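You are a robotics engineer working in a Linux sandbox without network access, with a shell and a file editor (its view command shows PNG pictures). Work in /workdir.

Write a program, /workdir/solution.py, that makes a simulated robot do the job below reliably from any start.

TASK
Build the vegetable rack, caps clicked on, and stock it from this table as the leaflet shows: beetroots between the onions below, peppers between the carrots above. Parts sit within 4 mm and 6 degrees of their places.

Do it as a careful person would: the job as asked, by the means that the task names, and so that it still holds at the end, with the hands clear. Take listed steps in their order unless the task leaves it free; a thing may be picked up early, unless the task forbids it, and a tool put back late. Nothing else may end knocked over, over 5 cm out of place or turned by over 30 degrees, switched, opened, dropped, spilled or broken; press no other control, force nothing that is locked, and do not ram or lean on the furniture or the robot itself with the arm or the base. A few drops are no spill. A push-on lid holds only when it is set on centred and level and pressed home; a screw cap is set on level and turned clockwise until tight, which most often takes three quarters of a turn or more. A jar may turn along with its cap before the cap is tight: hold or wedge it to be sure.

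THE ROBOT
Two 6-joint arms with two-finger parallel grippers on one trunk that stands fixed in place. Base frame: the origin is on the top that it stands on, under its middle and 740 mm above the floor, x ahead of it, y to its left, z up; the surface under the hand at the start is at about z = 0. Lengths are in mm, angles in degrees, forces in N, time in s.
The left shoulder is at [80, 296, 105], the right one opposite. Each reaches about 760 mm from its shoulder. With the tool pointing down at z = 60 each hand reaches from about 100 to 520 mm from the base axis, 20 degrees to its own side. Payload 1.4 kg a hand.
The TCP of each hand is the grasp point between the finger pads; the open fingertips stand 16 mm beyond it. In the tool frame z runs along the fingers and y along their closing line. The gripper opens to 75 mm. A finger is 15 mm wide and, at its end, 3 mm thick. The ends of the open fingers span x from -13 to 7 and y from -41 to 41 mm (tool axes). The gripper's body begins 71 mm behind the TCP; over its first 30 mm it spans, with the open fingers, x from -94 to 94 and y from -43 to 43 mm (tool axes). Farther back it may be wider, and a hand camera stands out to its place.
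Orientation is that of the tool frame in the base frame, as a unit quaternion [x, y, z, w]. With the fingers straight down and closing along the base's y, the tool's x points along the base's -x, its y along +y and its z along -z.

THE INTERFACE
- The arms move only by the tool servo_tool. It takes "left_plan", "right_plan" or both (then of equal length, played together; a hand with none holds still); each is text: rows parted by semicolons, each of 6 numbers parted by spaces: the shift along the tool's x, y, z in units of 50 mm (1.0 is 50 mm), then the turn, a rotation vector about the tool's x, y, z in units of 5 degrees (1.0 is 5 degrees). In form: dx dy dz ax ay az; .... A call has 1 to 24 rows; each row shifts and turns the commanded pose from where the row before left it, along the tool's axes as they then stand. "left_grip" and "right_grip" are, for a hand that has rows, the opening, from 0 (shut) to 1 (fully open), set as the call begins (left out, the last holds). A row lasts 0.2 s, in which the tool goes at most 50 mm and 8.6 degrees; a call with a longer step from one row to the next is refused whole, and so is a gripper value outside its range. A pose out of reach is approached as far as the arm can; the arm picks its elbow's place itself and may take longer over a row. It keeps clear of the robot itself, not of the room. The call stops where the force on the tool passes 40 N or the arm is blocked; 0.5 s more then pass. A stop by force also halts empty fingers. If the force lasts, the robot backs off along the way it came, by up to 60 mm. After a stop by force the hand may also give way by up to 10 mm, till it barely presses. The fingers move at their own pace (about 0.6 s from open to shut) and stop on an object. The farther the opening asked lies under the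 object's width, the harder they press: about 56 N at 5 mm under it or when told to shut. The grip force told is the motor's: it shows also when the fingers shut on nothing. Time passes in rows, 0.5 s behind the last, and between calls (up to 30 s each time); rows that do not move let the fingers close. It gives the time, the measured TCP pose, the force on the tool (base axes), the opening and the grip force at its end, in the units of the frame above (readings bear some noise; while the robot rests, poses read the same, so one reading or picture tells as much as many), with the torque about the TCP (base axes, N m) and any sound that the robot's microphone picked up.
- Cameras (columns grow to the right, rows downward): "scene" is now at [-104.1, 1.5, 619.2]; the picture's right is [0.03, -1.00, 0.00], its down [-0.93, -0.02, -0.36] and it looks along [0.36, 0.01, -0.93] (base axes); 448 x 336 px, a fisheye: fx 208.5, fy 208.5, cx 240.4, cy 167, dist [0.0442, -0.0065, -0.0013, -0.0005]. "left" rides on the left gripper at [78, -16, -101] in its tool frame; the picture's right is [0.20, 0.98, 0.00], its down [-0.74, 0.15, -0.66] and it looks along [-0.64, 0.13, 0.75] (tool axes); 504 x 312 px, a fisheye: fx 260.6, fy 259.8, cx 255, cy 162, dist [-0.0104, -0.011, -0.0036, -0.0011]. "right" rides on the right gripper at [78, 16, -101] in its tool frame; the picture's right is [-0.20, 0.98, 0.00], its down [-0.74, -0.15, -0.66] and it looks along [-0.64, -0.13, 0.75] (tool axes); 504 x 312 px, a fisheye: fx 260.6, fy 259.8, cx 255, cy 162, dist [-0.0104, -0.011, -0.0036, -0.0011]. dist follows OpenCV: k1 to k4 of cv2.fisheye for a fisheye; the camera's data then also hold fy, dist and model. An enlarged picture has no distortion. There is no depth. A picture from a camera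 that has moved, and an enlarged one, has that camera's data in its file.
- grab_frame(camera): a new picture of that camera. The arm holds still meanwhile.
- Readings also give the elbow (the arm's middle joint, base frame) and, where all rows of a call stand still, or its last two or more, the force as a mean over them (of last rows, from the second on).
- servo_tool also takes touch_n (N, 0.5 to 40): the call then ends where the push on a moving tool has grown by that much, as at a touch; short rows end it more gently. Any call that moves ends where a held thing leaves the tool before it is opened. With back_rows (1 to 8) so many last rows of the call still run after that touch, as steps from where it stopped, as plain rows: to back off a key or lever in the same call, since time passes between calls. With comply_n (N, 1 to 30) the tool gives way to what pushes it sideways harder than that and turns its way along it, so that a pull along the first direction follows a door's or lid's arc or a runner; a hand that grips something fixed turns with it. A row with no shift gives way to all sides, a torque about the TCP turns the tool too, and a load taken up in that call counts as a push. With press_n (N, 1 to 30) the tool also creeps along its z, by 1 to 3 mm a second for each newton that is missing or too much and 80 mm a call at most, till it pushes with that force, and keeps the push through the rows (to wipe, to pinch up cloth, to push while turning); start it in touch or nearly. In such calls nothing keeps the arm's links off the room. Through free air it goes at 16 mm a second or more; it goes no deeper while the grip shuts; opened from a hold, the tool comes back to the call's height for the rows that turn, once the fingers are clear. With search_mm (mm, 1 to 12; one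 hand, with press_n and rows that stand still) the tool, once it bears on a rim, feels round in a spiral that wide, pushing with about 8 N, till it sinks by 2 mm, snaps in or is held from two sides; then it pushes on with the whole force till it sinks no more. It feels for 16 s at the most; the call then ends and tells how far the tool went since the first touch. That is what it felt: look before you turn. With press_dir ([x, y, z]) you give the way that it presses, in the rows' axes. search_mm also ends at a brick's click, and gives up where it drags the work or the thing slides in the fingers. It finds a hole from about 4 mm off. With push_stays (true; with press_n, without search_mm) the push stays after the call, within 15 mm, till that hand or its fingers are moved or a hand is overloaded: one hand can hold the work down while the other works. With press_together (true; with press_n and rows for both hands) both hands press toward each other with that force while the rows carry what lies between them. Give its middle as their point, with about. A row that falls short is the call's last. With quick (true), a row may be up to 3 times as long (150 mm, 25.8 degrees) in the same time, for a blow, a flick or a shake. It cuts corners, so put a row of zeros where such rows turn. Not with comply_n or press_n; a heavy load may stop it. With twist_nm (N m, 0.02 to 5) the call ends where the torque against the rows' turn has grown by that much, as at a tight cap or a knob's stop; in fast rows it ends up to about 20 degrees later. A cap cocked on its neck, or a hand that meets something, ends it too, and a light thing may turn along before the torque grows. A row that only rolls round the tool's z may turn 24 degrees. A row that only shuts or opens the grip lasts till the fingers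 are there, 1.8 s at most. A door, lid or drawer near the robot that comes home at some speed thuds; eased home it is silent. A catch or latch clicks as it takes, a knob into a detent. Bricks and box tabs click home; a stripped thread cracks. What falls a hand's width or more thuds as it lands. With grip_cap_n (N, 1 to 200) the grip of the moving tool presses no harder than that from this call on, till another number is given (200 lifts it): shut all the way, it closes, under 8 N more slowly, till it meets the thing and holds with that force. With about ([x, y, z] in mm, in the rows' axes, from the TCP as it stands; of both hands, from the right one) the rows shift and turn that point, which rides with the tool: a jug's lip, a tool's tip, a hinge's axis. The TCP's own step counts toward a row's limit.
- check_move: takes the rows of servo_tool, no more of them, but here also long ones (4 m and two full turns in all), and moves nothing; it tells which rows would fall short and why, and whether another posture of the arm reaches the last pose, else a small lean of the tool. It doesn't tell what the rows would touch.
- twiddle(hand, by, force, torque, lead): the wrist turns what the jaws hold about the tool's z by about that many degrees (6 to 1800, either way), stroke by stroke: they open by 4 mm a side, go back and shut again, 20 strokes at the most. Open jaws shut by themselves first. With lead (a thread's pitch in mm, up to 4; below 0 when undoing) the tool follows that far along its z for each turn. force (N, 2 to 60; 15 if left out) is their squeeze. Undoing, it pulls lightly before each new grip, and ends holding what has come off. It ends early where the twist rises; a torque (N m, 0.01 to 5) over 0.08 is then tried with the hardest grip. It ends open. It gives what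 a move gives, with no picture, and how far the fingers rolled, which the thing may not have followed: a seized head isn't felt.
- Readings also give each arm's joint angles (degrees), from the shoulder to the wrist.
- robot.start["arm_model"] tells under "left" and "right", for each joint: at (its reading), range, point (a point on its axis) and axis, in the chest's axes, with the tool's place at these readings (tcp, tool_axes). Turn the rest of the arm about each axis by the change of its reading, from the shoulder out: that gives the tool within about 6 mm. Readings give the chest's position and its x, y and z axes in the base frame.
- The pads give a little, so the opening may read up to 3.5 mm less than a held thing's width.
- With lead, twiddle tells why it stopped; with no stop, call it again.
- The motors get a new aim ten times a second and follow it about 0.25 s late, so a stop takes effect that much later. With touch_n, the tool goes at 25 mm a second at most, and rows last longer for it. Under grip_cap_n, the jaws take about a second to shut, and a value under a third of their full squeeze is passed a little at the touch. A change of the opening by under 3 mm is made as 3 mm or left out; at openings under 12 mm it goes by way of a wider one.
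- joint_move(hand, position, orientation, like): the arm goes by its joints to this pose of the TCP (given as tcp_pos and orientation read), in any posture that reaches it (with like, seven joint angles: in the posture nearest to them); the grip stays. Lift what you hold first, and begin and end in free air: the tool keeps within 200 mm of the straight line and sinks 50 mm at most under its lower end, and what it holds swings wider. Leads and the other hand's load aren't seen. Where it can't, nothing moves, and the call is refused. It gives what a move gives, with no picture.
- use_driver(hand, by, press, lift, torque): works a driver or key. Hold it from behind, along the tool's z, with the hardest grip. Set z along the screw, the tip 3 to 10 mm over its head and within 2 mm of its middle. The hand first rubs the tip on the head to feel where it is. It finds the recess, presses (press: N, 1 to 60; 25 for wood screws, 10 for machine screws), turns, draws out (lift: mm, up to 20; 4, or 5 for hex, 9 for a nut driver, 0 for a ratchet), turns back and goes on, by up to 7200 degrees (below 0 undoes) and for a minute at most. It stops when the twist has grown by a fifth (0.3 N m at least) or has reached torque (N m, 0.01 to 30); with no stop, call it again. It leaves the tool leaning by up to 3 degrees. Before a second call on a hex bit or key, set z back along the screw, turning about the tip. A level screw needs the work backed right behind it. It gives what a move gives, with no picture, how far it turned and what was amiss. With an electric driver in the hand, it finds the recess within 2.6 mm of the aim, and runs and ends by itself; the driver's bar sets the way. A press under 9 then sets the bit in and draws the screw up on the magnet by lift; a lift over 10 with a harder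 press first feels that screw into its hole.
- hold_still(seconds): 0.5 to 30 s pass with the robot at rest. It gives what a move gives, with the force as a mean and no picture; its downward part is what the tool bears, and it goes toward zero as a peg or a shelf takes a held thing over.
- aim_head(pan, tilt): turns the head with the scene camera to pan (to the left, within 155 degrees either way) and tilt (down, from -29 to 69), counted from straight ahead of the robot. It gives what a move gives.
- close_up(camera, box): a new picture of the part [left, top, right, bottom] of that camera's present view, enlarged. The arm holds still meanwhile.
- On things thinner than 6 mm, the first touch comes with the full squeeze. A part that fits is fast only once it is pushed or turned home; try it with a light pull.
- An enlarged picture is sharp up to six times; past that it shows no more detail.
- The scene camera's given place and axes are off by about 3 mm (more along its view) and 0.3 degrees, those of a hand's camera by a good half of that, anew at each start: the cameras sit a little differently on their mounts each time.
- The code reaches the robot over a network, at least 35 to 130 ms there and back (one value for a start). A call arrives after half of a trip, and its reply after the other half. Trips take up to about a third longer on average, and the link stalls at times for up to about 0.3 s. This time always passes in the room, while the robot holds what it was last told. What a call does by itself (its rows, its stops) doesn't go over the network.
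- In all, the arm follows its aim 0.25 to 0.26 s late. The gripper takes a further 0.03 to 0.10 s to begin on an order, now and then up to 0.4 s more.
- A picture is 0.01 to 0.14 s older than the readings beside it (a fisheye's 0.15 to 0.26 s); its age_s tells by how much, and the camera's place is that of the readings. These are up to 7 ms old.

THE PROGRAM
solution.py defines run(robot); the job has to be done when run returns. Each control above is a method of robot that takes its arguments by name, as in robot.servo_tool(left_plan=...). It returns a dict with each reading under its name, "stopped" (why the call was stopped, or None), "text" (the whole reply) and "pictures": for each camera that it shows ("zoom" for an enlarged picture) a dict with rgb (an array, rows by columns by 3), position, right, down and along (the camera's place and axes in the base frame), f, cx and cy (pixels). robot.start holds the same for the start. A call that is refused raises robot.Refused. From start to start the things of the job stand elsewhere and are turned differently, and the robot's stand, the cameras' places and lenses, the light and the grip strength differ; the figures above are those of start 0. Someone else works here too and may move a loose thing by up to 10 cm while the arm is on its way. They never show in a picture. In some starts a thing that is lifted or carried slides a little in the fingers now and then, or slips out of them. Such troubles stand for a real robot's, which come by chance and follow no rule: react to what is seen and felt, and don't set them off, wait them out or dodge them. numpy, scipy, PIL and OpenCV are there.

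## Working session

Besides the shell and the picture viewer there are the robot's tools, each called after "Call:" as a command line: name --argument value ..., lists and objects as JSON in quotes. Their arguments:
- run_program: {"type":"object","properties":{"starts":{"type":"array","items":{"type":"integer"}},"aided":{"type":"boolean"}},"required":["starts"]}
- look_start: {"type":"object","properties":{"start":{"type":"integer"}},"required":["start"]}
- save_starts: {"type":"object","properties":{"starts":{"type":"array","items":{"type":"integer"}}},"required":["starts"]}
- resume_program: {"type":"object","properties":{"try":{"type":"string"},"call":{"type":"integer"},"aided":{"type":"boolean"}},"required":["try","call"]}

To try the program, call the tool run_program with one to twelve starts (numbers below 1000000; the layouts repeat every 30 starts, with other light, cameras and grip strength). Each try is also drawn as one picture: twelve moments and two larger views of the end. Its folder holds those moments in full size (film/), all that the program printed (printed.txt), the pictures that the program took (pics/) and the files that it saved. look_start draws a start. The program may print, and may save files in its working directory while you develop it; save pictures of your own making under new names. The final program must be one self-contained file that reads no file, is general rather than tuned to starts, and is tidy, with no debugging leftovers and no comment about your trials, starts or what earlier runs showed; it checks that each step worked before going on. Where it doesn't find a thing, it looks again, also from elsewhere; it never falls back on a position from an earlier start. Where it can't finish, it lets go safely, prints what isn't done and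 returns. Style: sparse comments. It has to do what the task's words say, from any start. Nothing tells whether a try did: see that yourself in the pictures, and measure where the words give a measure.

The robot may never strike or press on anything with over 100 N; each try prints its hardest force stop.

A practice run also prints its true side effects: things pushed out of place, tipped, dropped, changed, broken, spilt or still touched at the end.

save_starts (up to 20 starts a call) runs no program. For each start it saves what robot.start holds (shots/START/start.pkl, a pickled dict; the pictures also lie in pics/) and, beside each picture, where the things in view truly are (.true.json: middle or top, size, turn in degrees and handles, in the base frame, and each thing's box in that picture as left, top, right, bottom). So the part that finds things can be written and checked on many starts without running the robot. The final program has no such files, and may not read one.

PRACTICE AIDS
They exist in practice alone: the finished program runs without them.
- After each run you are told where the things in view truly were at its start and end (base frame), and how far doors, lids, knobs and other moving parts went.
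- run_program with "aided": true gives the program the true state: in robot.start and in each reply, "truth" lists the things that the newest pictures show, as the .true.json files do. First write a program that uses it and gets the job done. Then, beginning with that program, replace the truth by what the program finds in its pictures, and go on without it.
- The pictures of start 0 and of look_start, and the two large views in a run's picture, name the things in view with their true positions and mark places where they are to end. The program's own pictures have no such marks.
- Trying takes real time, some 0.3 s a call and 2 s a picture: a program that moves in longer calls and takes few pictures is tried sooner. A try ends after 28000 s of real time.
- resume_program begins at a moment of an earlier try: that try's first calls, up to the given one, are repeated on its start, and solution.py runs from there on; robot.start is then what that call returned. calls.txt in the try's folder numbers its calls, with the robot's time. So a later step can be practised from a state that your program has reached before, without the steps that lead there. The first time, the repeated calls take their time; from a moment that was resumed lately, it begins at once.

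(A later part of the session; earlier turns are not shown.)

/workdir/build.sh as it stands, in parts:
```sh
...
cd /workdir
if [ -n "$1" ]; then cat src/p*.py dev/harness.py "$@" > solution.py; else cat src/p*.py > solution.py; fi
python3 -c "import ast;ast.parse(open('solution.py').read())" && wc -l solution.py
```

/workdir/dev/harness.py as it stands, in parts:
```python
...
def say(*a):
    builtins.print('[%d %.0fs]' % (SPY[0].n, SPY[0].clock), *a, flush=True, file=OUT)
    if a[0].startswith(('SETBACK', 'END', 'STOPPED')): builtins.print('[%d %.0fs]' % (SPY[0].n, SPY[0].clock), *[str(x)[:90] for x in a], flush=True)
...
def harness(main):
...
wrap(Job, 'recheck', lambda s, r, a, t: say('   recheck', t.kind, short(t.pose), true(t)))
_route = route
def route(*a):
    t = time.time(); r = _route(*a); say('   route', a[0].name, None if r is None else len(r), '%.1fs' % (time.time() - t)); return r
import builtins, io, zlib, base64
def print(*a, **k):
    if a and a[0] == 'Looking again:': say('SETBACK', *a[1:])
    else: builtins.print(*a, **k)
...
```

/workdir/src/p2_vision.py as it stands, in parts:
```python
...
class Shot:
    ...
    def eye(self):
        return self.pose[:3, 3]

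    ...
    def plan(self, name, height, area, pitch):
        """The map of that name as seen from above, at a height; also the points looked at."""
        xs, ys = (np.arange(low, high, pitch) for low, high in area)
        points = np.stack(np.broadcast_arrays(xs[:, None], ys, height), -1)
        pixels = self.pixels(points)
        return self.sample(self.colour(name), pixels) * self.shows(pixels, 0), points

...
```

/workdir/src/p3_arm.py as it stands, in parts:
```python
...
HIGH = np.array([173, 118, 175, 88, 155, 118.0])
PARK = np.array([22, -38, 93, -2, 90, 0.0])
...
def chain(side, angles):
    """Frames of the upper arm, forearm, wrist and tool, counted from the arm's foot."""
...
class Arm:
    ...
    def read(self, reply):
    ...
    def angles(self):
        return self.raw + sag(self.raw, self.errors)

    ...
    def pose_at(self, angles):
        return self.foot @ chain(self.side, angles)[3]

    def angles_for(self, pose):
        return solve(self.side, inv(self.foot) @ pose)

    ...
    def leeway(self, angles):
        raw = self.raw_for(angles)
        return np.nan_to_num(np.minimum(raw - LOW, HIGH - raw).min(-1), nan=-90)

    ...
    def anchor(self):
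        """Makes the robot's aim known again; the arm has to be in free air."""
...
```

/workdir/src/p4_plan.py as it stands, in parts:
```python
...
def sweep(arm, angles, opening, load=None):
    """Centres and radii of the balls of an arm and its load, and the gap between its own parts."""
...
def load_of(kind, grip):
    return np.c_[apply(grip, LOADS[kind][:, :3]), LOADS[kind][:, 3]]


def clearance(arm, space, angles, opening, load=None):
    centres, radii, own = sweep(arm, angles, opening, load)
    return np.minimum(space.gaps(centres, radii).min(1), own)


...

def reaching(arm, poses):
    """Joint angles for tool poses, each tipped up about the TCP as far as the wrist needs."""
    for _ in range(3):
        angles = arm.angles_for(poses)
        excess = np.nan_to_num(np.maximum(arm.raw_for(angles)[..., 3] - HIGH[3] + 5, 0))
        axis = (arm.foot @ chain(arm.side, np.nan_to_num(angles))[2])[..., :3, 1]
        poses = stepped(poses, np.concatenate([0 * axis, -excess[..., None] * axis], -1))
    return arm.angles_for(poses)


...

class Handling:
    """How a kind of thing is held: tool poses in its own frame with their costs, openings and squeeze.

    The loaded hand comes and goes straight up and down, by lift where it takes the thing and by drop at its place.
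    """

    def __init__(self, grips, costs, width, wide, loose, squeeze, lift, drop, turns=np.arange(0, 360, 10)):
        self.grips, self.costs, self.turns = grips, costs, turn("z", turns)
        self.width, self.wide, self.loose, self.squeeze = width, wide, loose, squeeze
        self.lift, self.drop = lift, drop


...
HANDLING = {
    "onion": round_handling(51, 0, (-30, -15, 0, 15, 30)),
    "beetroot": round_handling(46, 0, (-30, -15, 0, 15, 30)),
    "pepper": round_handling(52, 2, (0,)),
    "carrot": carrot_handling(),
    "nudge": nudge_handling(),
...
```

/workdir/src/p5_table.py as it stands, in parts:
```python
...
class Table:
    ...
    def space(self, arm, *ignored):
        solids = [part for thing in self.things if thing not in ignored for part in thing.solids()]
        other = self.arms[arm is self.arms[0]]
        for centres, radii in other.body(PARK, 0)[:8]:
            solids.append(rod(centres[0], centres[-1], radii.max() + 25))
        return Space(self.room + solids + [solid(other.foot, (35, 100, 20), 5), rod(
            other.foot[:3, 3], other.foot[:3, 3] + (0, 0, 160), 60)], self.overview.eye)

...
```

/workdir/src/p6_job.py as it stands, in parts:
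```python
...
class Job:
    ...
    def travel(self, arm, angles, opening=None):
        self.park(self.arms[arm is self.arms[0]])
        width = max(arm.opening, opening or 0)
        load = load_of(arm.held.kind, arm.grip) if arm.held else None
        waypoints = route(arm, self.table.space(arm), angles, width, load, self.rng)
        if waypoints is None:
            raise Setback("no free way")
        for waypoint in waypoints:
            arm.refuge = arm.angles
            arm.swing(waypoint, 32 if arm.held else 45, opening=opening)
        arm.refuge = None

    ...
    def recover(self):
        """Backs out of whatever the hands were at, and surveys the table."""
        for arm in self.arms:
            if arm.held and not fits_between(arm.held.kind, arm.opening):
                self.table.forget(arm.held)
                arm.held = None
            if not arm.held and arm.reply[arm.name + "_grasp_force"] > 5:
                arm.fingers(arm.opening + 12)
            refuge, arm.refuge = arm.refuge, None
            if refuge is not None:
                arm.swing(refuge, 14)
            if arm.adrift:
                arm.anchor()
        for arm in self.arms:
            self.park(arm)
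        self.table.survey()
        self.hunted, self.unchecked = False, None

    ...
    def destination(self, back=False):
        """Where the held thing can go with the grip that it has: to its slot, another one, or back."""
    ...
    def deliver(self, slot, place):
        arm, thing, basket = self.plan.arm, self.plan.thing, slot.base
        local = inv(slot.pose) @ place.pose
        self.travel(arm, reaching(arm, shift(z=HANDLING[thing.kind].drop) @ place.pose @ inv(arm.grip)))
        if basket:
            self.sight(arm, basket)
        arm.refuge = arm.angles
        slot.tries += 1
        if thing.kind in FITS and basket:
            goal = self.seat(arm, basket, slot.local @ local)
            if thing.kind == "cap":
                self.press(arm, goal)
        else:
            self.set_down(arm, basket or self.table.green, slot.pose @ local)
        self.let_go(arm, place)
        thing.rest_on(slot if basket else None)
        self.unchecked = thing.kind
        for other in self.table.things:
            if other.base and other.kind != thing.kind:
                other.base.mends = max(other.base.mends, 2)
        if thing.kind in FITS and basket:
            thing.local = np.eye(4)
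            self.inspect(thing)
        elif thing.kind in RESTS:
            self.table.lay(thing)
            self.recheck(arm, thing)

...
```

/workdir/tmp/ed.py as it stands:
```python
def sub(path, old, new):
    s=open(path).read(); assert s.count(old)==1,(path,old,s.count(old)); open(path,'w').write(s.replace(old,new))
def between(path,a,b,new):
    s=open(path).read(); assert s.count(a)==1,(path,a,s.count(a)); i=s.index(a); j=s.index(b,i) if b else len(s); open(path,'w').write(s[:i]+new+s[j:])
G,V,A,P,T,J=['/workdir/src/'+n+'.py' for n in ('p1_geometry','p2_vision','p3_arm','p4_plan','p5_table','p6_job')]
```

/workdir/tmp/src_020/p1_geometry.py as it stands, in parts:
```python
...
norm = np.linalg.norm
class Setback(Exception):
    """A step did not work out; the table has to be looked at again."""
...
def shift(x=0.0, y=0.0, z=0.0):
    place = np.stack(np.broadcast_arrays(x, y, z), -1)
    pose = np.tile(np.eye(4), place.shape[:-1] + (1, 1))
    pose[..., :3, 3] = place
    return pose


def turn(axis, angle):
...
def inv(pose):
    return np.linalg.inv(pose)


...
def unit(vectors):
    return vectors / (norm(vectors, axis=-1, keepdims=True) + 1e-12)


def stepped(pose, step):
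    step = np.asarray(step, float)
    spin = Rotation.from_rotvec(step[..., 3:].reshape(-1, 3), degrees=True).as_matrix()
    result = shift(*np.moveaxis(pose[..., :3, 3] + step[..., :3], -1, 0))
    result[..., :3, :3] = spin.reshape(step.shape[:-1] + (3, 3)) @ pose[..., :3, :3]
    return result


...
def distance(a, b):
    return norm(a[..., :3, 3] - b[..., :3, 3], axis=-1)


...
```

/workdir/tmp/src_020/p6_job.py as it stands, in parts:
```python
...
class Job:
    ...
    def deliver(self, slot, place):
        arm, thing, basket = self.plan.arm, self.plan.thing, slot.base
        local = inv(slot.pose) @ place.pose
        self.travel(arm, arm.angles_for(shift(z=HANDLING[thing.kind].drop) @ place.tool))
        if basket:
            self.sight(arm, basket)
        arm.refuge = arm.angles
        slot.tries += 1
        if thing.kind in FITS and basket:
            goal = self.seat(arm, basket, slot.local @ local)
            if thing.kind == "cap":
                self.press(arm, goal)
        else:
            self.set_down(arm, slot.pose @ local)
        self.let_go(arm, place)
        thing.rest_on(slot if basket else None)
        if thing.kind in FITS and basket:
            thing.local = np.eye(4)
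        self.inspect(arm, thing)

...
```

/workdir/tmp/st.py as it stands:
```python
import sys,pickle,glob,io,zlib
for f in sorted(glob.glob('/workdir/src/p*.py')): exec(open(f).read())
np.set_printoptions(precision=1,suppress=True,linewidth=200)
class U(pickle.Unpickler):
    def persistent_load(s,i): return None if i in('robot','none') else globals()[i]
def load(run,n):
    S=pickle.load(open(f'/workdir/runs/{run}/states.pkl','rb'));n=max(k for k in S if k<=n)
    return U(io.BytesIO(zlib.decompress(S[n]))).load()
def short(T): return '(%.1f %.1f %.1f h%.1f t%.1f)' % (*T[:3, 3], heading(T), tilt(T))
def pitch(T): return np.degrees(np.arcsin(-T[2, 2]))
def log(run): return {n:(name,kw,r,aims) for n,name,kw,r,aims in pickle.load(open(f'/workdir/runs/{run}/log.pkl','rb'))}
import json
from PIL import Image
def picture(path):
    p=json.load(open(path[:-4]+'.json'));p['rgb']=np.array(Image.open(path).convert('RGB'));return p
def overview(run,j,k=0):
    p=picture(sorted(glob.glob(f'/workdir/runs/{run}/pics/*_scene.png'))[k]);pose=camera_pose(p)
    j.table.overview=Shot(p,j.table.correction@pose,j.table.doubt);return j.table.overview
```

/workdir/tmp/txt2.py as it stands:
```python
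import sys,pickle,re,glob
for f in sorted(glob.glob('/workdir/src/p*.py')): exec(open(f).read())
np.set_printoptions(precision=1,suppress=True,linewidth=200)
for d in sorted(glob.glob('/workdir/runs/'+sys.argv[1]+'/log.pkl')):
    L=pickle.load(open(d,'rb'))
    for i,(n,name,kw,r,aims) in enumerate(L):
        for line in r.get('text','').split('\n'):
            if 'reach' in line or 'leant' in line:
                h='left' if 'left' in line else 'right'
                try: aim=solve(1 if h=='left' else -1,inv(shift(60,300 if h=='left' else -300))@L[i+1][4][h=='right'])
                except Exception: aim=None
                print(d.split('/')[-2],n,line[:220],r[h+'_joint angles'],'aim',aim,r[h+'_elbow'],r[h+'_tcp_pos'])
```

```bash
cd /workdir && for s in 2 4 5 9 18 23 25; do echo == $s; awk '/TAKE.*yellow/{f=1} f&&/gauge|LOWERED|PLACED/{print} /PLACED yellow/{f=0}' runs/021_start$s/log.txt | cut -c1-200; done; grep 'PLACED post' runs/021*/log.txt | cut -c6-200
```

```text
== 2
[453 730s]    gauge (263.1 -343.0 168.0 h92.5 t0.5) grip moved [ 3.6 -1.5 -3.7 -0.5 -0.2  0. ] TRUE ([258.0, -341.0, 199.0], array([-4.8,  2. , -0. ]), 93.0, 0) (array([-5.2,  2. , -0.1]),)
[459 736s]    gauge (255.7 -345.4 164.0 h92.8 t0.1) grip moved [ 3.2 -2.1 -4.1 -0.5 -0.2 -0.1] TRUE ([251.0, -344.0, 195.0], array([-4.8,  1.4, -0. ]), 93.0, 0) (array([-5.2,  2. , -0.1]),)
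[464 744s]    gauge (255.9 -344.7 127.3 h93.0 t0.3) grip moved [ 3.3 -2.  -4.  -0.5 -0.1 -0.2] TRUE ([251.0, -343.0, 158.0], array([-5. ,  1.7, -0.3]), 93.0, 0) (array([-5.2,  2. , -0.1]),)
[464 744s] LOWERED True [-0.3  0.4 -1.   0.2  0.2 -0.1]
[468 749s] PLACED yellow (256.4 -345.0 126.9 h93.0 t0.5) local [-0.  -0.2 -1.5] misfit 0.19 TRUE (array([ 0. ,  0. , -1.2]), 93.0, 0)
== 4
[252 384s]    gauge (267.6 -330.1 168.8 h-97.9 t0.6) grip moved [-0.9  2.9 -0.   0.2 -0.5 -0.4] TRUE ([272.0, -328.0, 200.0], array([4.5, 2.4, 0.2]), -98.0, 1) (array([ 5.3,  1.9, -0.1]),)
[257 389s]    gauge (266.8 -334.4 162.1 h-98.2 t0.2) grip moved [-0.7  2.5  0.   0.3 -0.6 -0.4] TRUE ([271.0, -332.0, 193.0], array([ 4.1,  2.5, -0.1]), -98.0, 0) (array([ 5.3,  1.9, -0.1]),)
[263 398s]    gauge (267.8 -334.1 126.8 h-98.2 t0.1) grip moved [-1.   2.  -0.1  0.2 -0.4 -0.6] TRUE ([272.0, -332.0, 158.0], array([4.1, 2.1, 0.2]), -98.0, 0) (array([ 5.3,  1.9, -0.1]),)
[263 398s] LOWERED True [ 1.1 -0.3 -1.5 -0.   0.1 -0.1]
[267 403s] PLACED yellow (266.4 -333.7 127.4 h81.8 t0.3) local [ 0.1  0.3 -0.9] misfit 0.14 TRUE (array([ 0. ,  0. , -2.2]), -98.0, 0)
== 5
[271 447s]    gauge (246.8 36.9 171.2 h97.6 t3.1) grip moved [ 2.8  0.4 -0.1  0.5 -0.6  0.2] TRUE ([249.0, 36.0, 202.0], array([ 3.9, -1.1, -0.1]), -82.0, 3) (array([ 3.3, -1.7, -0.1]),)
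[277 453s]    gauge (233.3 38.8 162.8 h96.3 t0.2) grip moved [ 1.9 -0.4 -0.4  0.4 -0.7  0.1] TRUE ([237.0, 38.0, 193.0], array([ 3.8, -0.7, -0.8]), -84.0, 0) (array([ 3.3, -1.7, -0.1]),)
[284 464s]    gauge (233.5 38.5 127.7 h96.1 t0.1) grip moved [ 1.7 -0.2 -0.7  0.5 -0.6 -0. ] TRUE ([237.0, 37.0, 158.0], array([ 3.5, -1.6, -0.7]), -84.0, 0) (array([ 3.3, -1.7, -0.1]),)
[284 464s] LOWERED True [-0.2 -1.1 -0.5 -0.2 -0.1 -0.2]
[288 469s] PLACED yellow (233.2 39.5 127.6 h96.3 t0.3) local [-0.   0.6 -0.7] misfit 0.17 TRUE (array([-0. , -0. , -1.2]), -83.0, 0)
== 9
[292 467s]    gauge (249.8 -22.9 172.2 h98.2 t3.4) grip moved [ 2.1  1.1  0.8  0.3 -0.2  0.1] TRUE ([250.0, -24.0, 202.0], array([ 2. , -1.6, -1.2]), -82.0, 3) (array([ 0.9, -1.8, -0.3]),)
[296 472s]    gauge (232.3 -19.0 162.7 h96.9 t0.3) grip moved [ 2.3  0.8  0.1  0.3 -0.3  0.2] TRUE ([234.0, -20.0, 193.0], array([ 1.6, -0.9, -0.7]), -83.0, 0) (array([ 0.9, -1.8, -0.3]),)
[301 479s]    gauge (230.9 -18.0 128.9 h96.8 t0.1) grip moved [ 2.1  1.3 -0.   0.3 -0.3  0.1] TRUE ([232.0, -20.0, 159.0], array([ 1.1, -2. , -0.9]), -83.0, 0) (array([ 0.9, -1.8, -0.3]),)
[301 479s] LOWERED True [-1.1  1.3  0.3  0.   0.  -0.1]
[305 484s] PLACED yellow (231.8 -19.4 127.9 h96.8 t0.0) local [-0.1  0.2 -0.7] misfit 0.11 TRUE (array([ 0. ,  0. , -1.2]), -83.0, 0)
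== 18
[276 435s]    gauge (187.9 60.8 174.1 h-72.6 t2.4) grip moved [ 1.8  0.5 -0.4  0.4 -0.8  0.3] TRUE ([185.0, 60.0, 205.0], array([-1.7, -1.3, -0.1]), -73.0, 3) (array([-2.2, -1.8, -0.2]),)
[280 439s]    gauge (178.5 64.0 163.2 h-72.9 t0.4) grip moved [ 0.9  0.1 -0.6  0.4 -0.8  0.1] TRUE ([177.0, 63.0, 194.0], array([-1.7, -0.9, -0.2]), -73.0, 0) (array([-2.2, -1.8, -0.2]),)
[286 448s]    gauge (178.4 63.2 127.3 h-72.6 t0.5) grip moved [ 0.6 -0.2 -0.3  0.4 -0.8  0. ] TRUE ([177.0, 62.0, 158.0], array([-1.6, -1.3, -0.3]), -73.0, 0) (array([-2.2, -1.8, -0.2]),)
[286 448s] LOWERED True [-0.8 -0.6 -1.1 -0.1  0.5  0.1]
[290 453s] PLACED yellow (179.0 63.8 127.3 h107.3 t0.2) local [ 0.   0.2 -1.1] misfit 0.15 TRUE (array([ 0. ,  0. , -1.2]), -73.0, 0)
== 23
[468 691s]    gauge (205.4 -3.0 171.1 h-173.5 t0.3) grip moved [-4.8  0.5 -2.3 -0.7  0.1  0.2] TRUE ([208.0, -2.0, 202.0], array([ 2.5,  0.9, -0.1]), 7.0, 0) (array([ 3.8,  0.8, -0.3]),)
[471 694s]    gauge (208.9 -6.2 163.2 h-173.7 t0.2) grip moved [-4.5  0.2 -2.1 -0.7  0.1  0.2] TRUE ([211.0, -5.0, 194.0], array([ 2.2,  1.2, -0.2]), 6.0, 0) (array([ 3.8,  0.8, -0.3]),)
[481 707s]    gauge (209.6 -5.4 126.7 h-173.7 t0.1) grip moved [-3.1 -0.1 -2.4 -0.7  0.1  0. ] TRUE ([212.0, -5.0, 158.0], array([2.5, 0.4, 0.3]), 6.0, 0) (array([ 3.8,  0.8, -0.3]),)
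[481 707s] LOWERED True [ 1.5  0.4 -1.8 -0.  -0.1 -0.1]
[485 712s] PLACED yellow (208.7 -5.5 127.4 h6.4 t0.1) local [ 0.6  0.2 -1.1] misfit 0.21 TRUE (array([ 0. ,  0. , -1.2]), 6.0, 0)
== 25
[334 520s]    gauge (232.8 -41.7 187.7 h14.2 t7.9) grip moved [ 3.1  0.  -0.1 -0.1 -1.2  0.6] TRUE ([228.0, -37.0, 218.0], array([-1.4,  2.3, -0.4]), -166.0, 8) (array([-1.5,  3.3,  2.1]),)
[341 528s]    gauge (214.0 -31.0 162.2 h12.8 t0.6) grip moved [ 1.9  0.3 -1.6  0.3 -1.1  0.4] TRUE ([213.0, -29.0, 193.0], array([-1.2,  2.3, -0.2]), -167.0, 0) (array([-2.5,  4.3,  0.1]),)
[344 529s]    gauge (215.4 -32.4 163.4 h12.8 t0.2) grip moved [ 1.7 -0.1 -1.9  0.3 -1.1  0.3] TRUE ([214.0, -30.0, 194.0], array([-1.4,  2.5, -0.4]), -167.0, 0) (array([-2.5,  4.3,  0.1]),)
[349 537s]    gauge (215.5 -32.6 128.2 h12.8 t0.2) grip moved [ 1.5 -0.1 -1.4  0.2 -1.1  0.2] TRUE ([214.0, -30.0, 159.0], array([-1.5,  2.7, -0.2]), -167.0, 0) (array([-2.5,  4.3,  0.1]),)
[349 537s] LOWERED True [ 0.  -0.2  0.1  0.1  0.1 -0.2]
[353 542s] PLACED yellow (214.4 -30.1 126.9 h13.0 t0.4) local [-0.6  2.5 -1.2] misfit 0.67 TRUE (array([ 0. ,  0. , -2.2]), -167.0, 0)
021_start18/log.txt:[144 241s] PLACED post (95.0 171.3 13.1 h107.3 t1.5) local [ 1.  -1.4  1. ] misfit 0.44 TRUE (array([-0.3,  0.3,  0. ]), 117.0, 0)
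021_start18/log.txt:[174 288s] PLACED post (189.3 199.7 12.2 h107.2 t0.2) local [0.1 0.2 0. ] misfit 0.05 TRUE (array([0.6, 0.7, 0. ]), 167.0, 0)
021_start18/log.txt:[207 337s] PLACED post (168.4 -71.4 11.8 h107.2 t0.6) local [ 0.5  0.6 -0.4] misfit 0.20 TRUE (array([ 0. , -1.9,  0. ]), 177.0, 0)
021_start18/log.txt:[247 398s] PLACED post (263.1 -41.6 11.2 h107.3 t1.3) local [ 0.8  1.3 -1. ] misfit 0.41 TRUE (array([ 0.9, -1.5,  0. ]), 157.0, 0)
021_start2/log.txt:[325 554s] PLACED post (212.9 -473.4 11.5 h93.1 t0.7) local [ 0.7  0.2 -0.7] misfit 0.19 TRUE (array([-0.1, -1.3,  0. ]), 113.0, 0)
021_start2/log.txt:[354 598s] PLACED post (199.1 -221.2 12.1 h93.0 t0.2) local [ 0.1  0.1 -0. ] misfit 0.04 TRUE (array([-0.7,  0.5,  0. ]), -107.0, 0)
021_start2/log.txt:[383 642s] PLACED post (312.3 -467.8 10.8 h93.1 t1.3) local [ 0.9  0.6 -1.4] misfit 0.32 TRUE (array([-0.3, -0.4,  0. ]), -157.0, 0)
021_start2/log.txt:[416 688s] PLACED post (299.4 -215.8 12.2 h93.1 t0.1) local [ 0.3 -0.3  0.1] misfit 0.10 TRUE (array([0.1, 0.3, 0. ]), -116.0, 0)
021_start23/log.txt:[316 481s] PLACED post (87.9 -69.5 12.0 h6.5 t0.4) local [-0.3  0.1 -0.1] misfit 0.09 TRUE (array([-0.4,  1.1,  0. ]), 147.0, 0)
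021_start23/log.txt:[350 536s] PLACED post (76.0 29.8 11.9 h6.5 t0.6) local [-0.7  0.2 -0.2] misfit 0.18 TRUE (array([-0.3,  0.8,  0. ]), 177.0, 0)
021_start23/log.txt:[397 600s] PLACED post (340.5 -40.9 13.0 h6.5 t0.6) local [ 0.8 -0.   0.7] misfit 0.22 TRUE (array([-0.7, -0.7,  0. ]), -153.0, 0)
021_start23/log.txt:[430 650s] PLACED post (328.5 58.6 12.5 h6.5 t0.5) local [0.1 0.2 0.2] misfit 0.09 TRUE (array([ 0.4, -1.1,  0. ]), -153.0, 0)
021_start25/log.txt:[184 303s] PLACED post (80.3 -10.2 12.5 h13.0 t0.9) local [ 1.1 -0.3  0.5] misfit 0.30 TRUE (array([ 0.4, -0.4,  0. ]), 154.0, 0)
021_start25/log.txt:[217 356s] PLACED post (101.6 -107.6 11.9 h12.9 t0.0) local [0. 0. 0.] misfit 0.00 TRUE (array([0. , 0.2, 0. ]), 173.0, 0)
021_start25/log.txt:[254 410s] PLACED post (349.0 -50.8 12.4 h13.0 t0.2) local [ 0.5 -0.3  0.5] misfit 0.17 TRUE (array([0.5, 0.1, 0. ]), -157.0, 0)
021_start25/log.txt:[290 461s] PLACED post (326.1 47.6 12.3 h13.1 t0.4) local [0.4 0.6 0.2] misfit 0.20 TRUE (array([-0. , -0.2,  0. ]), -157.0, 0)
021_start4/log.txt:[109 179s] PLACED post (196.5 -453.6 11.8 h81.8 t1.2) local [-1.9  2.6 -0.3] misfit 0.81 TRUE (array([ 0.3, -0.1,  0. ]), 171.0, 0)
021_start4/log.txt:[158 244s] PLACED post (334.7 -215.6 12.1 h81.8 t0.3) local [ 0.3 -0.3  0.1] misfit 0.12 TRUE (array([-0.2, -0.9,  0. ]), -98.0, 0)
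021_start4/log.txt:[191 294s] PLACED post (297.4 -465.1 10.5 h81.8 t0.8) local [ 1.1  1.  -1.6] misfit 0.43 TRUE (array([0.1, 0.9, 0. ]), 172.0, 0)
021_start4/log.txt:[221 338s] PLACED post (235.5 -201.6 12.1 h81.8 t0.1) local [ 0.1 -0.2  0.1] misfit 0.06 TRUE (array([-0.1, -0.9,  0. ]), -118.0, 0)
021_start5/log.txt:[133 235s] PLACED post (170.1 160.2 12.1 h96.3 t0.2) local [ 0.1  0.1 -0.1] misfit 0.05 TRUE (array([ 0.4, -1.1,  0. ]), 177.0, 0)
021_start5/log.txt:[167 290s] PLACED post (297.0 -80.2 11.7 h96.3 t0.4) local [ 0.2  0.5 -0.3] misfit 0.13 TRUE (array([-0.4,  1.1,  0. ]), -174.0, 0)
021_start5/log.txt:[202 346s] PLACED post (197.2 -91.3 11.3 h96.3 t1.4) local [ 0.2  1.  -0.7] misfit 0.27 TRUE (array([0.7, 0.7, 0. ]), 166.0, 0)
021_start5/log.txt:[231 392s] PLACED post (268.8 170.7 11.3 h96.4 t1.6) local [-0.4  0.9 -0.9] misfit 0.28 TRUE (array([-0.7, -0.7,  0. ]), -173.0, 0)
021_start9/log.txt:[140 246s] PLACED post (296.6 -138.5 11.6 h96.9 t1.2) local [ 0.3  0.5 -0.6] misfit 0.20 TRUE (array([ 0.5, -0. ,  0. ]), 177.0, 0)
021_start9/log.txt:[173 301s] PLACED post (197.5 -150.8 12.0 h96.9 t0.2) local [-0.1  0.4 -0.1] misfit 0.10 TRUE (array([ 0.6, -0.3,  0. ]), -163.0, 0)
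021_start9/log.txt:[202 348s] PLACED post (168.6 101.2 13.2 h96.9 t1.1) local [ 0.6 -1.3  0.9] misfit 0.37 TRUE (array([ 0.5, -0.1,  0. ]), -143.0, 0)
021_start9/log.txt:[248 409s] PLACED post (265.9 112.5 11.7 h96.9 t1.3) local [ 0.1  0.7 -0.6] misfit 0.21 TRUE (array([ 0.3, -0.8,  0. ]), -152.0, 0)
```

```bash
cd /workdir && python3 - <<'E'
exec(open('tmp/ed.py').read())
between(P,'def reaching(arm','class Handling','''class Router:
    """Finds ways for an arm with its load, as lists of joint angles."""

    def __init__(self, arm, space, opening, rng):
        self.arm, self.space, self.opening, self.rng = arm, space, opening, rng
        self.load = load_of(arm.held.kind, arm.grip) if arm.held else None

    def gaps(self, angles):
        return clearance(self.arm, self.space, angles, self.opening, self.load)

    def way_out(self, angles):
        """From a narrow place to where there is room, in short steps through the widest gap."""
        arm, rng = self.arm, self.rng
        ways, ranks, gaps = angles[None, None], np.zeros(1), self.gaps(angles[None])
        for stride in (12, 16, 20, 25, 30, 30, 35, 35, 35):
            if gaps[0] > 30:
                break
            parents = rng.integers(len(ways), size=400)
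            spins = rng.normal(size=(400, 3)) * rng.uniform(size=(400, 1)) ** 2 / 6
            steps = stride * np.c_[unit(rng.normal(size=(400, 3)) + (0, 0, 0.5)), spins]
            trials = arm.angles_for(stepped(arm.pose_at(ways[parents, -1]), steps))
            good = (arm.leeway(trials) > 3) & (trials[:, 2] > 20)
            if not good.any():
                break
            parents, trials = parents[good], trials[good]
            gaps = np.minimum(self.gaps(trials), 35)
            ranks = 0.5 * ranks[parents] + gaps + 0.15 * distance(arm.pose_at(trials), arm.pose_at(angles))
            best = np.argsort(-ranks)[:30]
            for share in (0.33, 0.67):
                between = self.gaps(trials[best] + share * (ways[parents[best], -1] - trials[best]))
                ranks[best] += 2 * np.minimum(between - gaps[best], 0)
            best = best[np.argsort(-ranks[best])[:8]]
            ways = np.concatenate([ways[parents[best]], trials[best, None]], 1)
            ranks, gaps = ranks[best], gaps[best]
        return list(ways[0])

    def way_between(self, start, goal, margin, count):
        """A way through random postures that keeps a margin, less of it near its ends; or None."""
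        arm, rng, ends = self.arm, self.rng, np.array([start, goal])
        end_gaps, end_centres = self.gaps(ends), sweep(arm, ends, self.opening, self.load)[0]

        def clear(angles):
            centres = sweep(arm, angles, self.opening, self.load)[0]
            away = norm(centres[:, None] - end_centres, axis=-1).max(-1)
            needed = np.minimum(margin, (end_gaps - 1.5 + 0.12 * away).min(1))
            wrist = turn("z", arm.side * angles[:, 0]) @ chain(arm.side, angles)[2]
            return (self.gaps(angles) >= needed) & (wrist[:, 0, 3] > 45)

        def length(a, b):
            return norm((a - b) * (7, 7, 6, 4, 3, 2), axis=-1)

        share = np.clip(rng.uniform(-0.4, 1.4, (count, 1)), 0, 1)
        noise = rng.normal(size=(count, 6)) * (10, 16, 18, 8, 6, 10) * rng.uniform(0.2, 0.7 + count / 600, (count, 1))
        noise[:, 3] -= noise[:, 1] + noise[:, 2] + np.abs(noise[:, 3])
        lifts = arm.angles_for(shift(z=np.array([25, 50, 90, 140])) @ arm.pose_at(ends)[:, None])
        nodes = np.vstack([*lifts, start + share * (goal - start) + noise, PARK])
        nodes[:, 3] = np.minimum(nodes[:, 3], HIGH[3] - 6)
        nodes = nodes[arm.leeway(nodes) > 3]
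        nodes = np.vstack([ends, nodes[clear(nodes)]])
        lengths = length(nodes[:, None], nodes)
        weights, checked = lengths + lengths ** 2 / 3000 + 60, set()
        for _ in range(count // 3):
            before = dijkstra(weights, indices=1, return_predecessors=True)[1]
            path = [0]
            while path[-1] > -1 and path[-1] != 1:
                path.append(before[path[-1]])
            if path[-1] != 1:
                break
            for a, b in zip(path, path[1:]):
                if (a, b) not in checked:
                    between = np.linspace(nodes[a], nodes[b], int(lengths[a, b] / 12) + 3)[1:-1]
                    fine = clear(between)
                    if not fine.all():
                        weights[a, b] = weights[b, a] = 0
                        weights[length(nodes, between[~fine][0]) < 40] *= 1.15
                        break
                    checked.add((a, b))
            else:
                return list(nodes[path[1:-1]])
        return None

    def route(self, goal):
        out, back = [self.arm.angles], [goal]
        for margin, count in ((30, 180), (30, 300), (18, 400), (18, 600), (9, 700)):
            middle = self.way_between(out[-1], back[-1], margin, count)
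            if middle is not None:
                return out[1:] + middle + back[::-1]
            out, back = self.way_out(out[0]), self.way_out(goal)
        raise Setback("no free way")


''')
sub(J,'''        width = max(arm.opening, opening or 0)
        load = load_of(arm.held.kind, arm.grip) if arm.held else None
        waypoints = route(arm, self.table.space(arm), angles, width, load, self.rng)
        if waypoints is None:
            raise Setback("no free way")
        for waypoint in waypoints:
''','''        if arm.adrift:
            arm.anchor()
        for waypoint in Router(arm, self.table.space(arm), max(arm.opening, opening or 0), self.rng).route(angles):
''')
sub(J,'''        self.travel(arm, reaching(arm, shift(z=HANDLING[thing.kind].drop) @ place.pose @ inv(arm.grip)))
''','''        self.travel(arm, arm.angles_for(shift(z=HANDLING[thing.kind].drop) @ place.tool))
''')
sub('dev/harness.py','''_route = route
def route(*a):
    t = time.time(); r = _route(*a); say('   route', a[0].name, None if r is None else len(r), '%.1fs' % (time.time() - t)); return r
''','''_route = Router.route
def route(s, goal):
    t = time.time(); r = _route(s, goal); say('   route', s.arm.name, len(r), '%.1fs' % (time.time() - t), 'gaps', s.gaps(np.array([s.arm.angles] + r))); return r
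Router.route = route
''')
E
cat > tmp/rt.py <<'E'
exec(open('/workdir/tmp/st.py').read())
import time
for run,n in (('021_start5',252),('021_start9',271),('021_start25',315),('021_start2',445),('021_start18',268)):
    j=load(run,n); overview(run,j,1); arm=j.plan.arm
    for t in j.table.things:
        if t.kind=='post': t.local=np.eye(4)
    slot,place=j.destination()
    goal=arm.angles_for(shift(z=HANDLING['yellow'].drop)@place.tool)
    for seed in range(3):
        t=time.time(); R=Router(arm,j.table.space(arm),arm.opening,np.random.default_rng(seed)); w=np.array(R.route(goal)); print(run,round(time.time()-t,1),R.gaps(w))
    print([short(arm.pose_at(a)@arm.grip) for a in w])
E
OMP_NUM_THREADS=1 python3 tmp/rt.py
```

```text
021_start5 1.8 [44.7 56.3 39.2 25.  14.  12.5 12.   8.8]
021_start5 1.5 [52.1 43.2 22.6 13.7 13.2 12.7  8.8]
021_start5 2.0 [52.  51.7 27.7 15.2 13.1 12.9  8.8]
['(461.9 68.6 177.4 h137.4 t22.6)', '(255.0 10.2 250.0 h103.4 t13.0)', '(244.8 23.5 226.3 h103.3 t12.8)', '(241.4 30.8 201.3 h102.0 t10.8)', '(220.9 36.1 197.2 h97.1 t4.3)', '(233.4 40.0 184.0 h95.6 t2.3)', '(233.8 39.3 169.0 h96.2 t0.1)']
021_start9 2.1 [32.6 61.7 32.  21.3 10.8 12.  12.8  8.9]
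021_start9 1.6 [52.  57.6 28.7 19.9 13.8 12.5 12.3  8.9]
021_start9 1.7 [82.8 49.2 28.  15.9 14.5 11.9 12.7  8.9]
['(495.1 64.7 256.9 h154.3 t36.4)', '(144.2 -40.4 248.4 h95.9 t7.2)', '(164.1 -32.4 228.2 h98.5 t7.5)', '(183.2 -32.8 209.5 h97.3 t2.8)', '(204.5 -23.2 200.7 h97.3 t2.7)', '(220.3 -19.0 194.9 h96.7 t0.6)', '(230.0 -19.3 182.2 h96.7 t0.6)', '(232.2 -19.4 170.2 h96.9 t0.5)']
021_start25 3.6 [55.4 47.5 18.4 16.6 11.8 12.9  8.8]
021_start25 2.4 [72.9 69.8 40.6 26.2 12.4 11.9 12.5  8.8]
021_start25 3.5 [70.9 50.  25.  14.3 12.4 12.4  8.8]
['(429.9 151.2 202.8 h132.3 t10.4)', '(200.2 -28.3 260.3 h13.2 t11.3)', '(202.3 -32.3 231.3 h13.0 t10.1)', '(221.2 -27.9 213.5 h14.2 t5.6)', '(210.6 -21.1 194.8 h13.0 t0.4)', '(214.4 -28.9 181.5 h13.3 t0.1)', '(213.8 -30.2 169.3 h13.0 t0.4)']
021_start2 7.2 [32.3 40.9 47.  49.2 21.2 14.  11.9 12.4  8.6]
021_start2 4.3 [31.  40.3 38.9 38.3 17.7 10.6 12.  12.3  8.6]
021_start2 2.7 [30.5 55.2 56.8 23.3 14.5 12.  12.8  8.6]
['(321.2 -94.4 39.5 h175.5 t2.6)', '(269.3 -92.6 245.0 h164.9 t23.8)', '(305.8 -321.5 254.8 h82.6 t7.9)', '(298.6 -326.2 221.5 h89.0 t3.6)', '(290.1 -346.8 209.7 h89.0 t3.3)', '(264.9 -342.6 194.9 h92.6 t0.7)', '(255.1 -345.3 181.3 h93.3 t0.2)', '(255.9 -344.8 169.0 h93.2 t0.2)']
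021_start18 4.8 [21.6 37.8 15.2 13.  12.7  9.6]
021_start18 2.2 [78.7 45.  26.6 14.4 12.1 13.   9.6]
021_start18 2.5 [58.3 40.1 28.3 14.  12.6 12.2  9.6]
['(293.6 10.7 258.9 h-57.4 t20.2)', '(161.2 14.5 232.2 h-70.6 t9.1)', '(161.4 49.8 226.5 h-73.7 t8.5)', '(177.1 54.1 209.6 h-70.6 t4.5)', '(174.3 62.2 199.8 h-70.8 t2.5)', '(172.5 61.6 182.8 h-73.4 t1.5)', '(179.3 63.7 170.3 h-72.9 t0.3)']
```

```bash
cd /workdir && python3 tmp/txt2.py '02*' | cut -c1-400; ls runs/021_start23 | head -5;  ls runs/021_start23 | grep -v jpg; cat runs/021_start23/printed.txt | tail -20
```

```text
021_start0 150 left hand out of reach, approached as far as the arm can: row 5 (row 5: the arm would meet the robot's body; short by 4.0 mm and 0.0 degrees) [-16.7, -52.5, 0.0, 136.5, 55.1, 91.4, 2.5] aim [-17.  -52.5 138.1  53.6  91.    2.2] [-121.3, 245.9, 266.0] [224.5, 351.4, 140.6]
021_start18 437 left hand out of reach, approached as far as the arm can: row 2 (row 2: joint 4 at its end (1 is at the shoulder); short by 4.0 mm and 1.0 degrees) [26.3, -45.8, 0.0, 117.9, 72.2, 74.2, -18.0] aim [ 24.9 -43.3 124.4  90.7  76.8 -19.2] [-91.9, 375.0, 289.0] [180.2, 204.5, 203.7]
021_start2 629 right hand out of reach, approached as far as the arm can: row 3 (row 3: joint 4 at its end (1 is at the shoulder); short by 7.0 mm and 2.0 degrees) [57.4, -53.0, 0.0, 121.3, 73.7, 121.0, 35.7] aim [ 58.6 -51.5 127.4  89.8 112.8  36.5] [-43.0, -460.8, 263.9] [182.4, -226.3, 206.8]
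021_start2 630 right hand out of reach, approached as far as the arm can: row 2 (row 2: joint 4 at its end (1 is at the shoulder); short by 7.0 mm and 2.0 degrees) [55.5, -53.0, 0.0, 121.3, 73.1, 119.5, 34.1] aim [ 58.6 -51.1 128.6  93.5 111.3  36.3] [-48.0, -457.1, 263.9] [183.8, -227.0, 207.1]
021_start23 575 the right forearm leant on something, up to 6 N [41.6, 56.0, 0.0, 33.2, 59.9, 78.4, -42.3] aim [ 41.7  57.2  32.1  61.1  79.2 -42.7] [238.9, -141.1, 253.0] [490.7, 88.1, 90.6]
021_start23 576 the right forearm leant on something, up to 7 N [43.7, 41.5, 0.0, 32.0, 74.6, 87.8, -26.6] aim [ 44.   39.9  32.6  74.4  88.2 -26.2] [201.1, -165.1, 303.1] [435.7, 40.1, 204.8]
cal.pkl
calls.txt
f009_green.jpg
f010_yellow.jpg
f011_holder.jpg
cal.pkl
calls.txt
film
film.png
log.pkl
log.txt
pics
printed.txt
solution.py
states.pkl
[692 1024s] SETBACK no free way
[910 1316s] END real 2072sTraceback (most recent call last):
  File "/workdir/tmp/txt2.py", line 12, in <module>
    print(d.split('/')[-2],n,line[:220],r[h+'_joint angles'],'aim',aim,r[h+'_elbow'],r[h+'_tcp_pos'])
                                        ~^^^^^^^^^^^^^^^^^^^
KeyError: 'left_joint angles'
```

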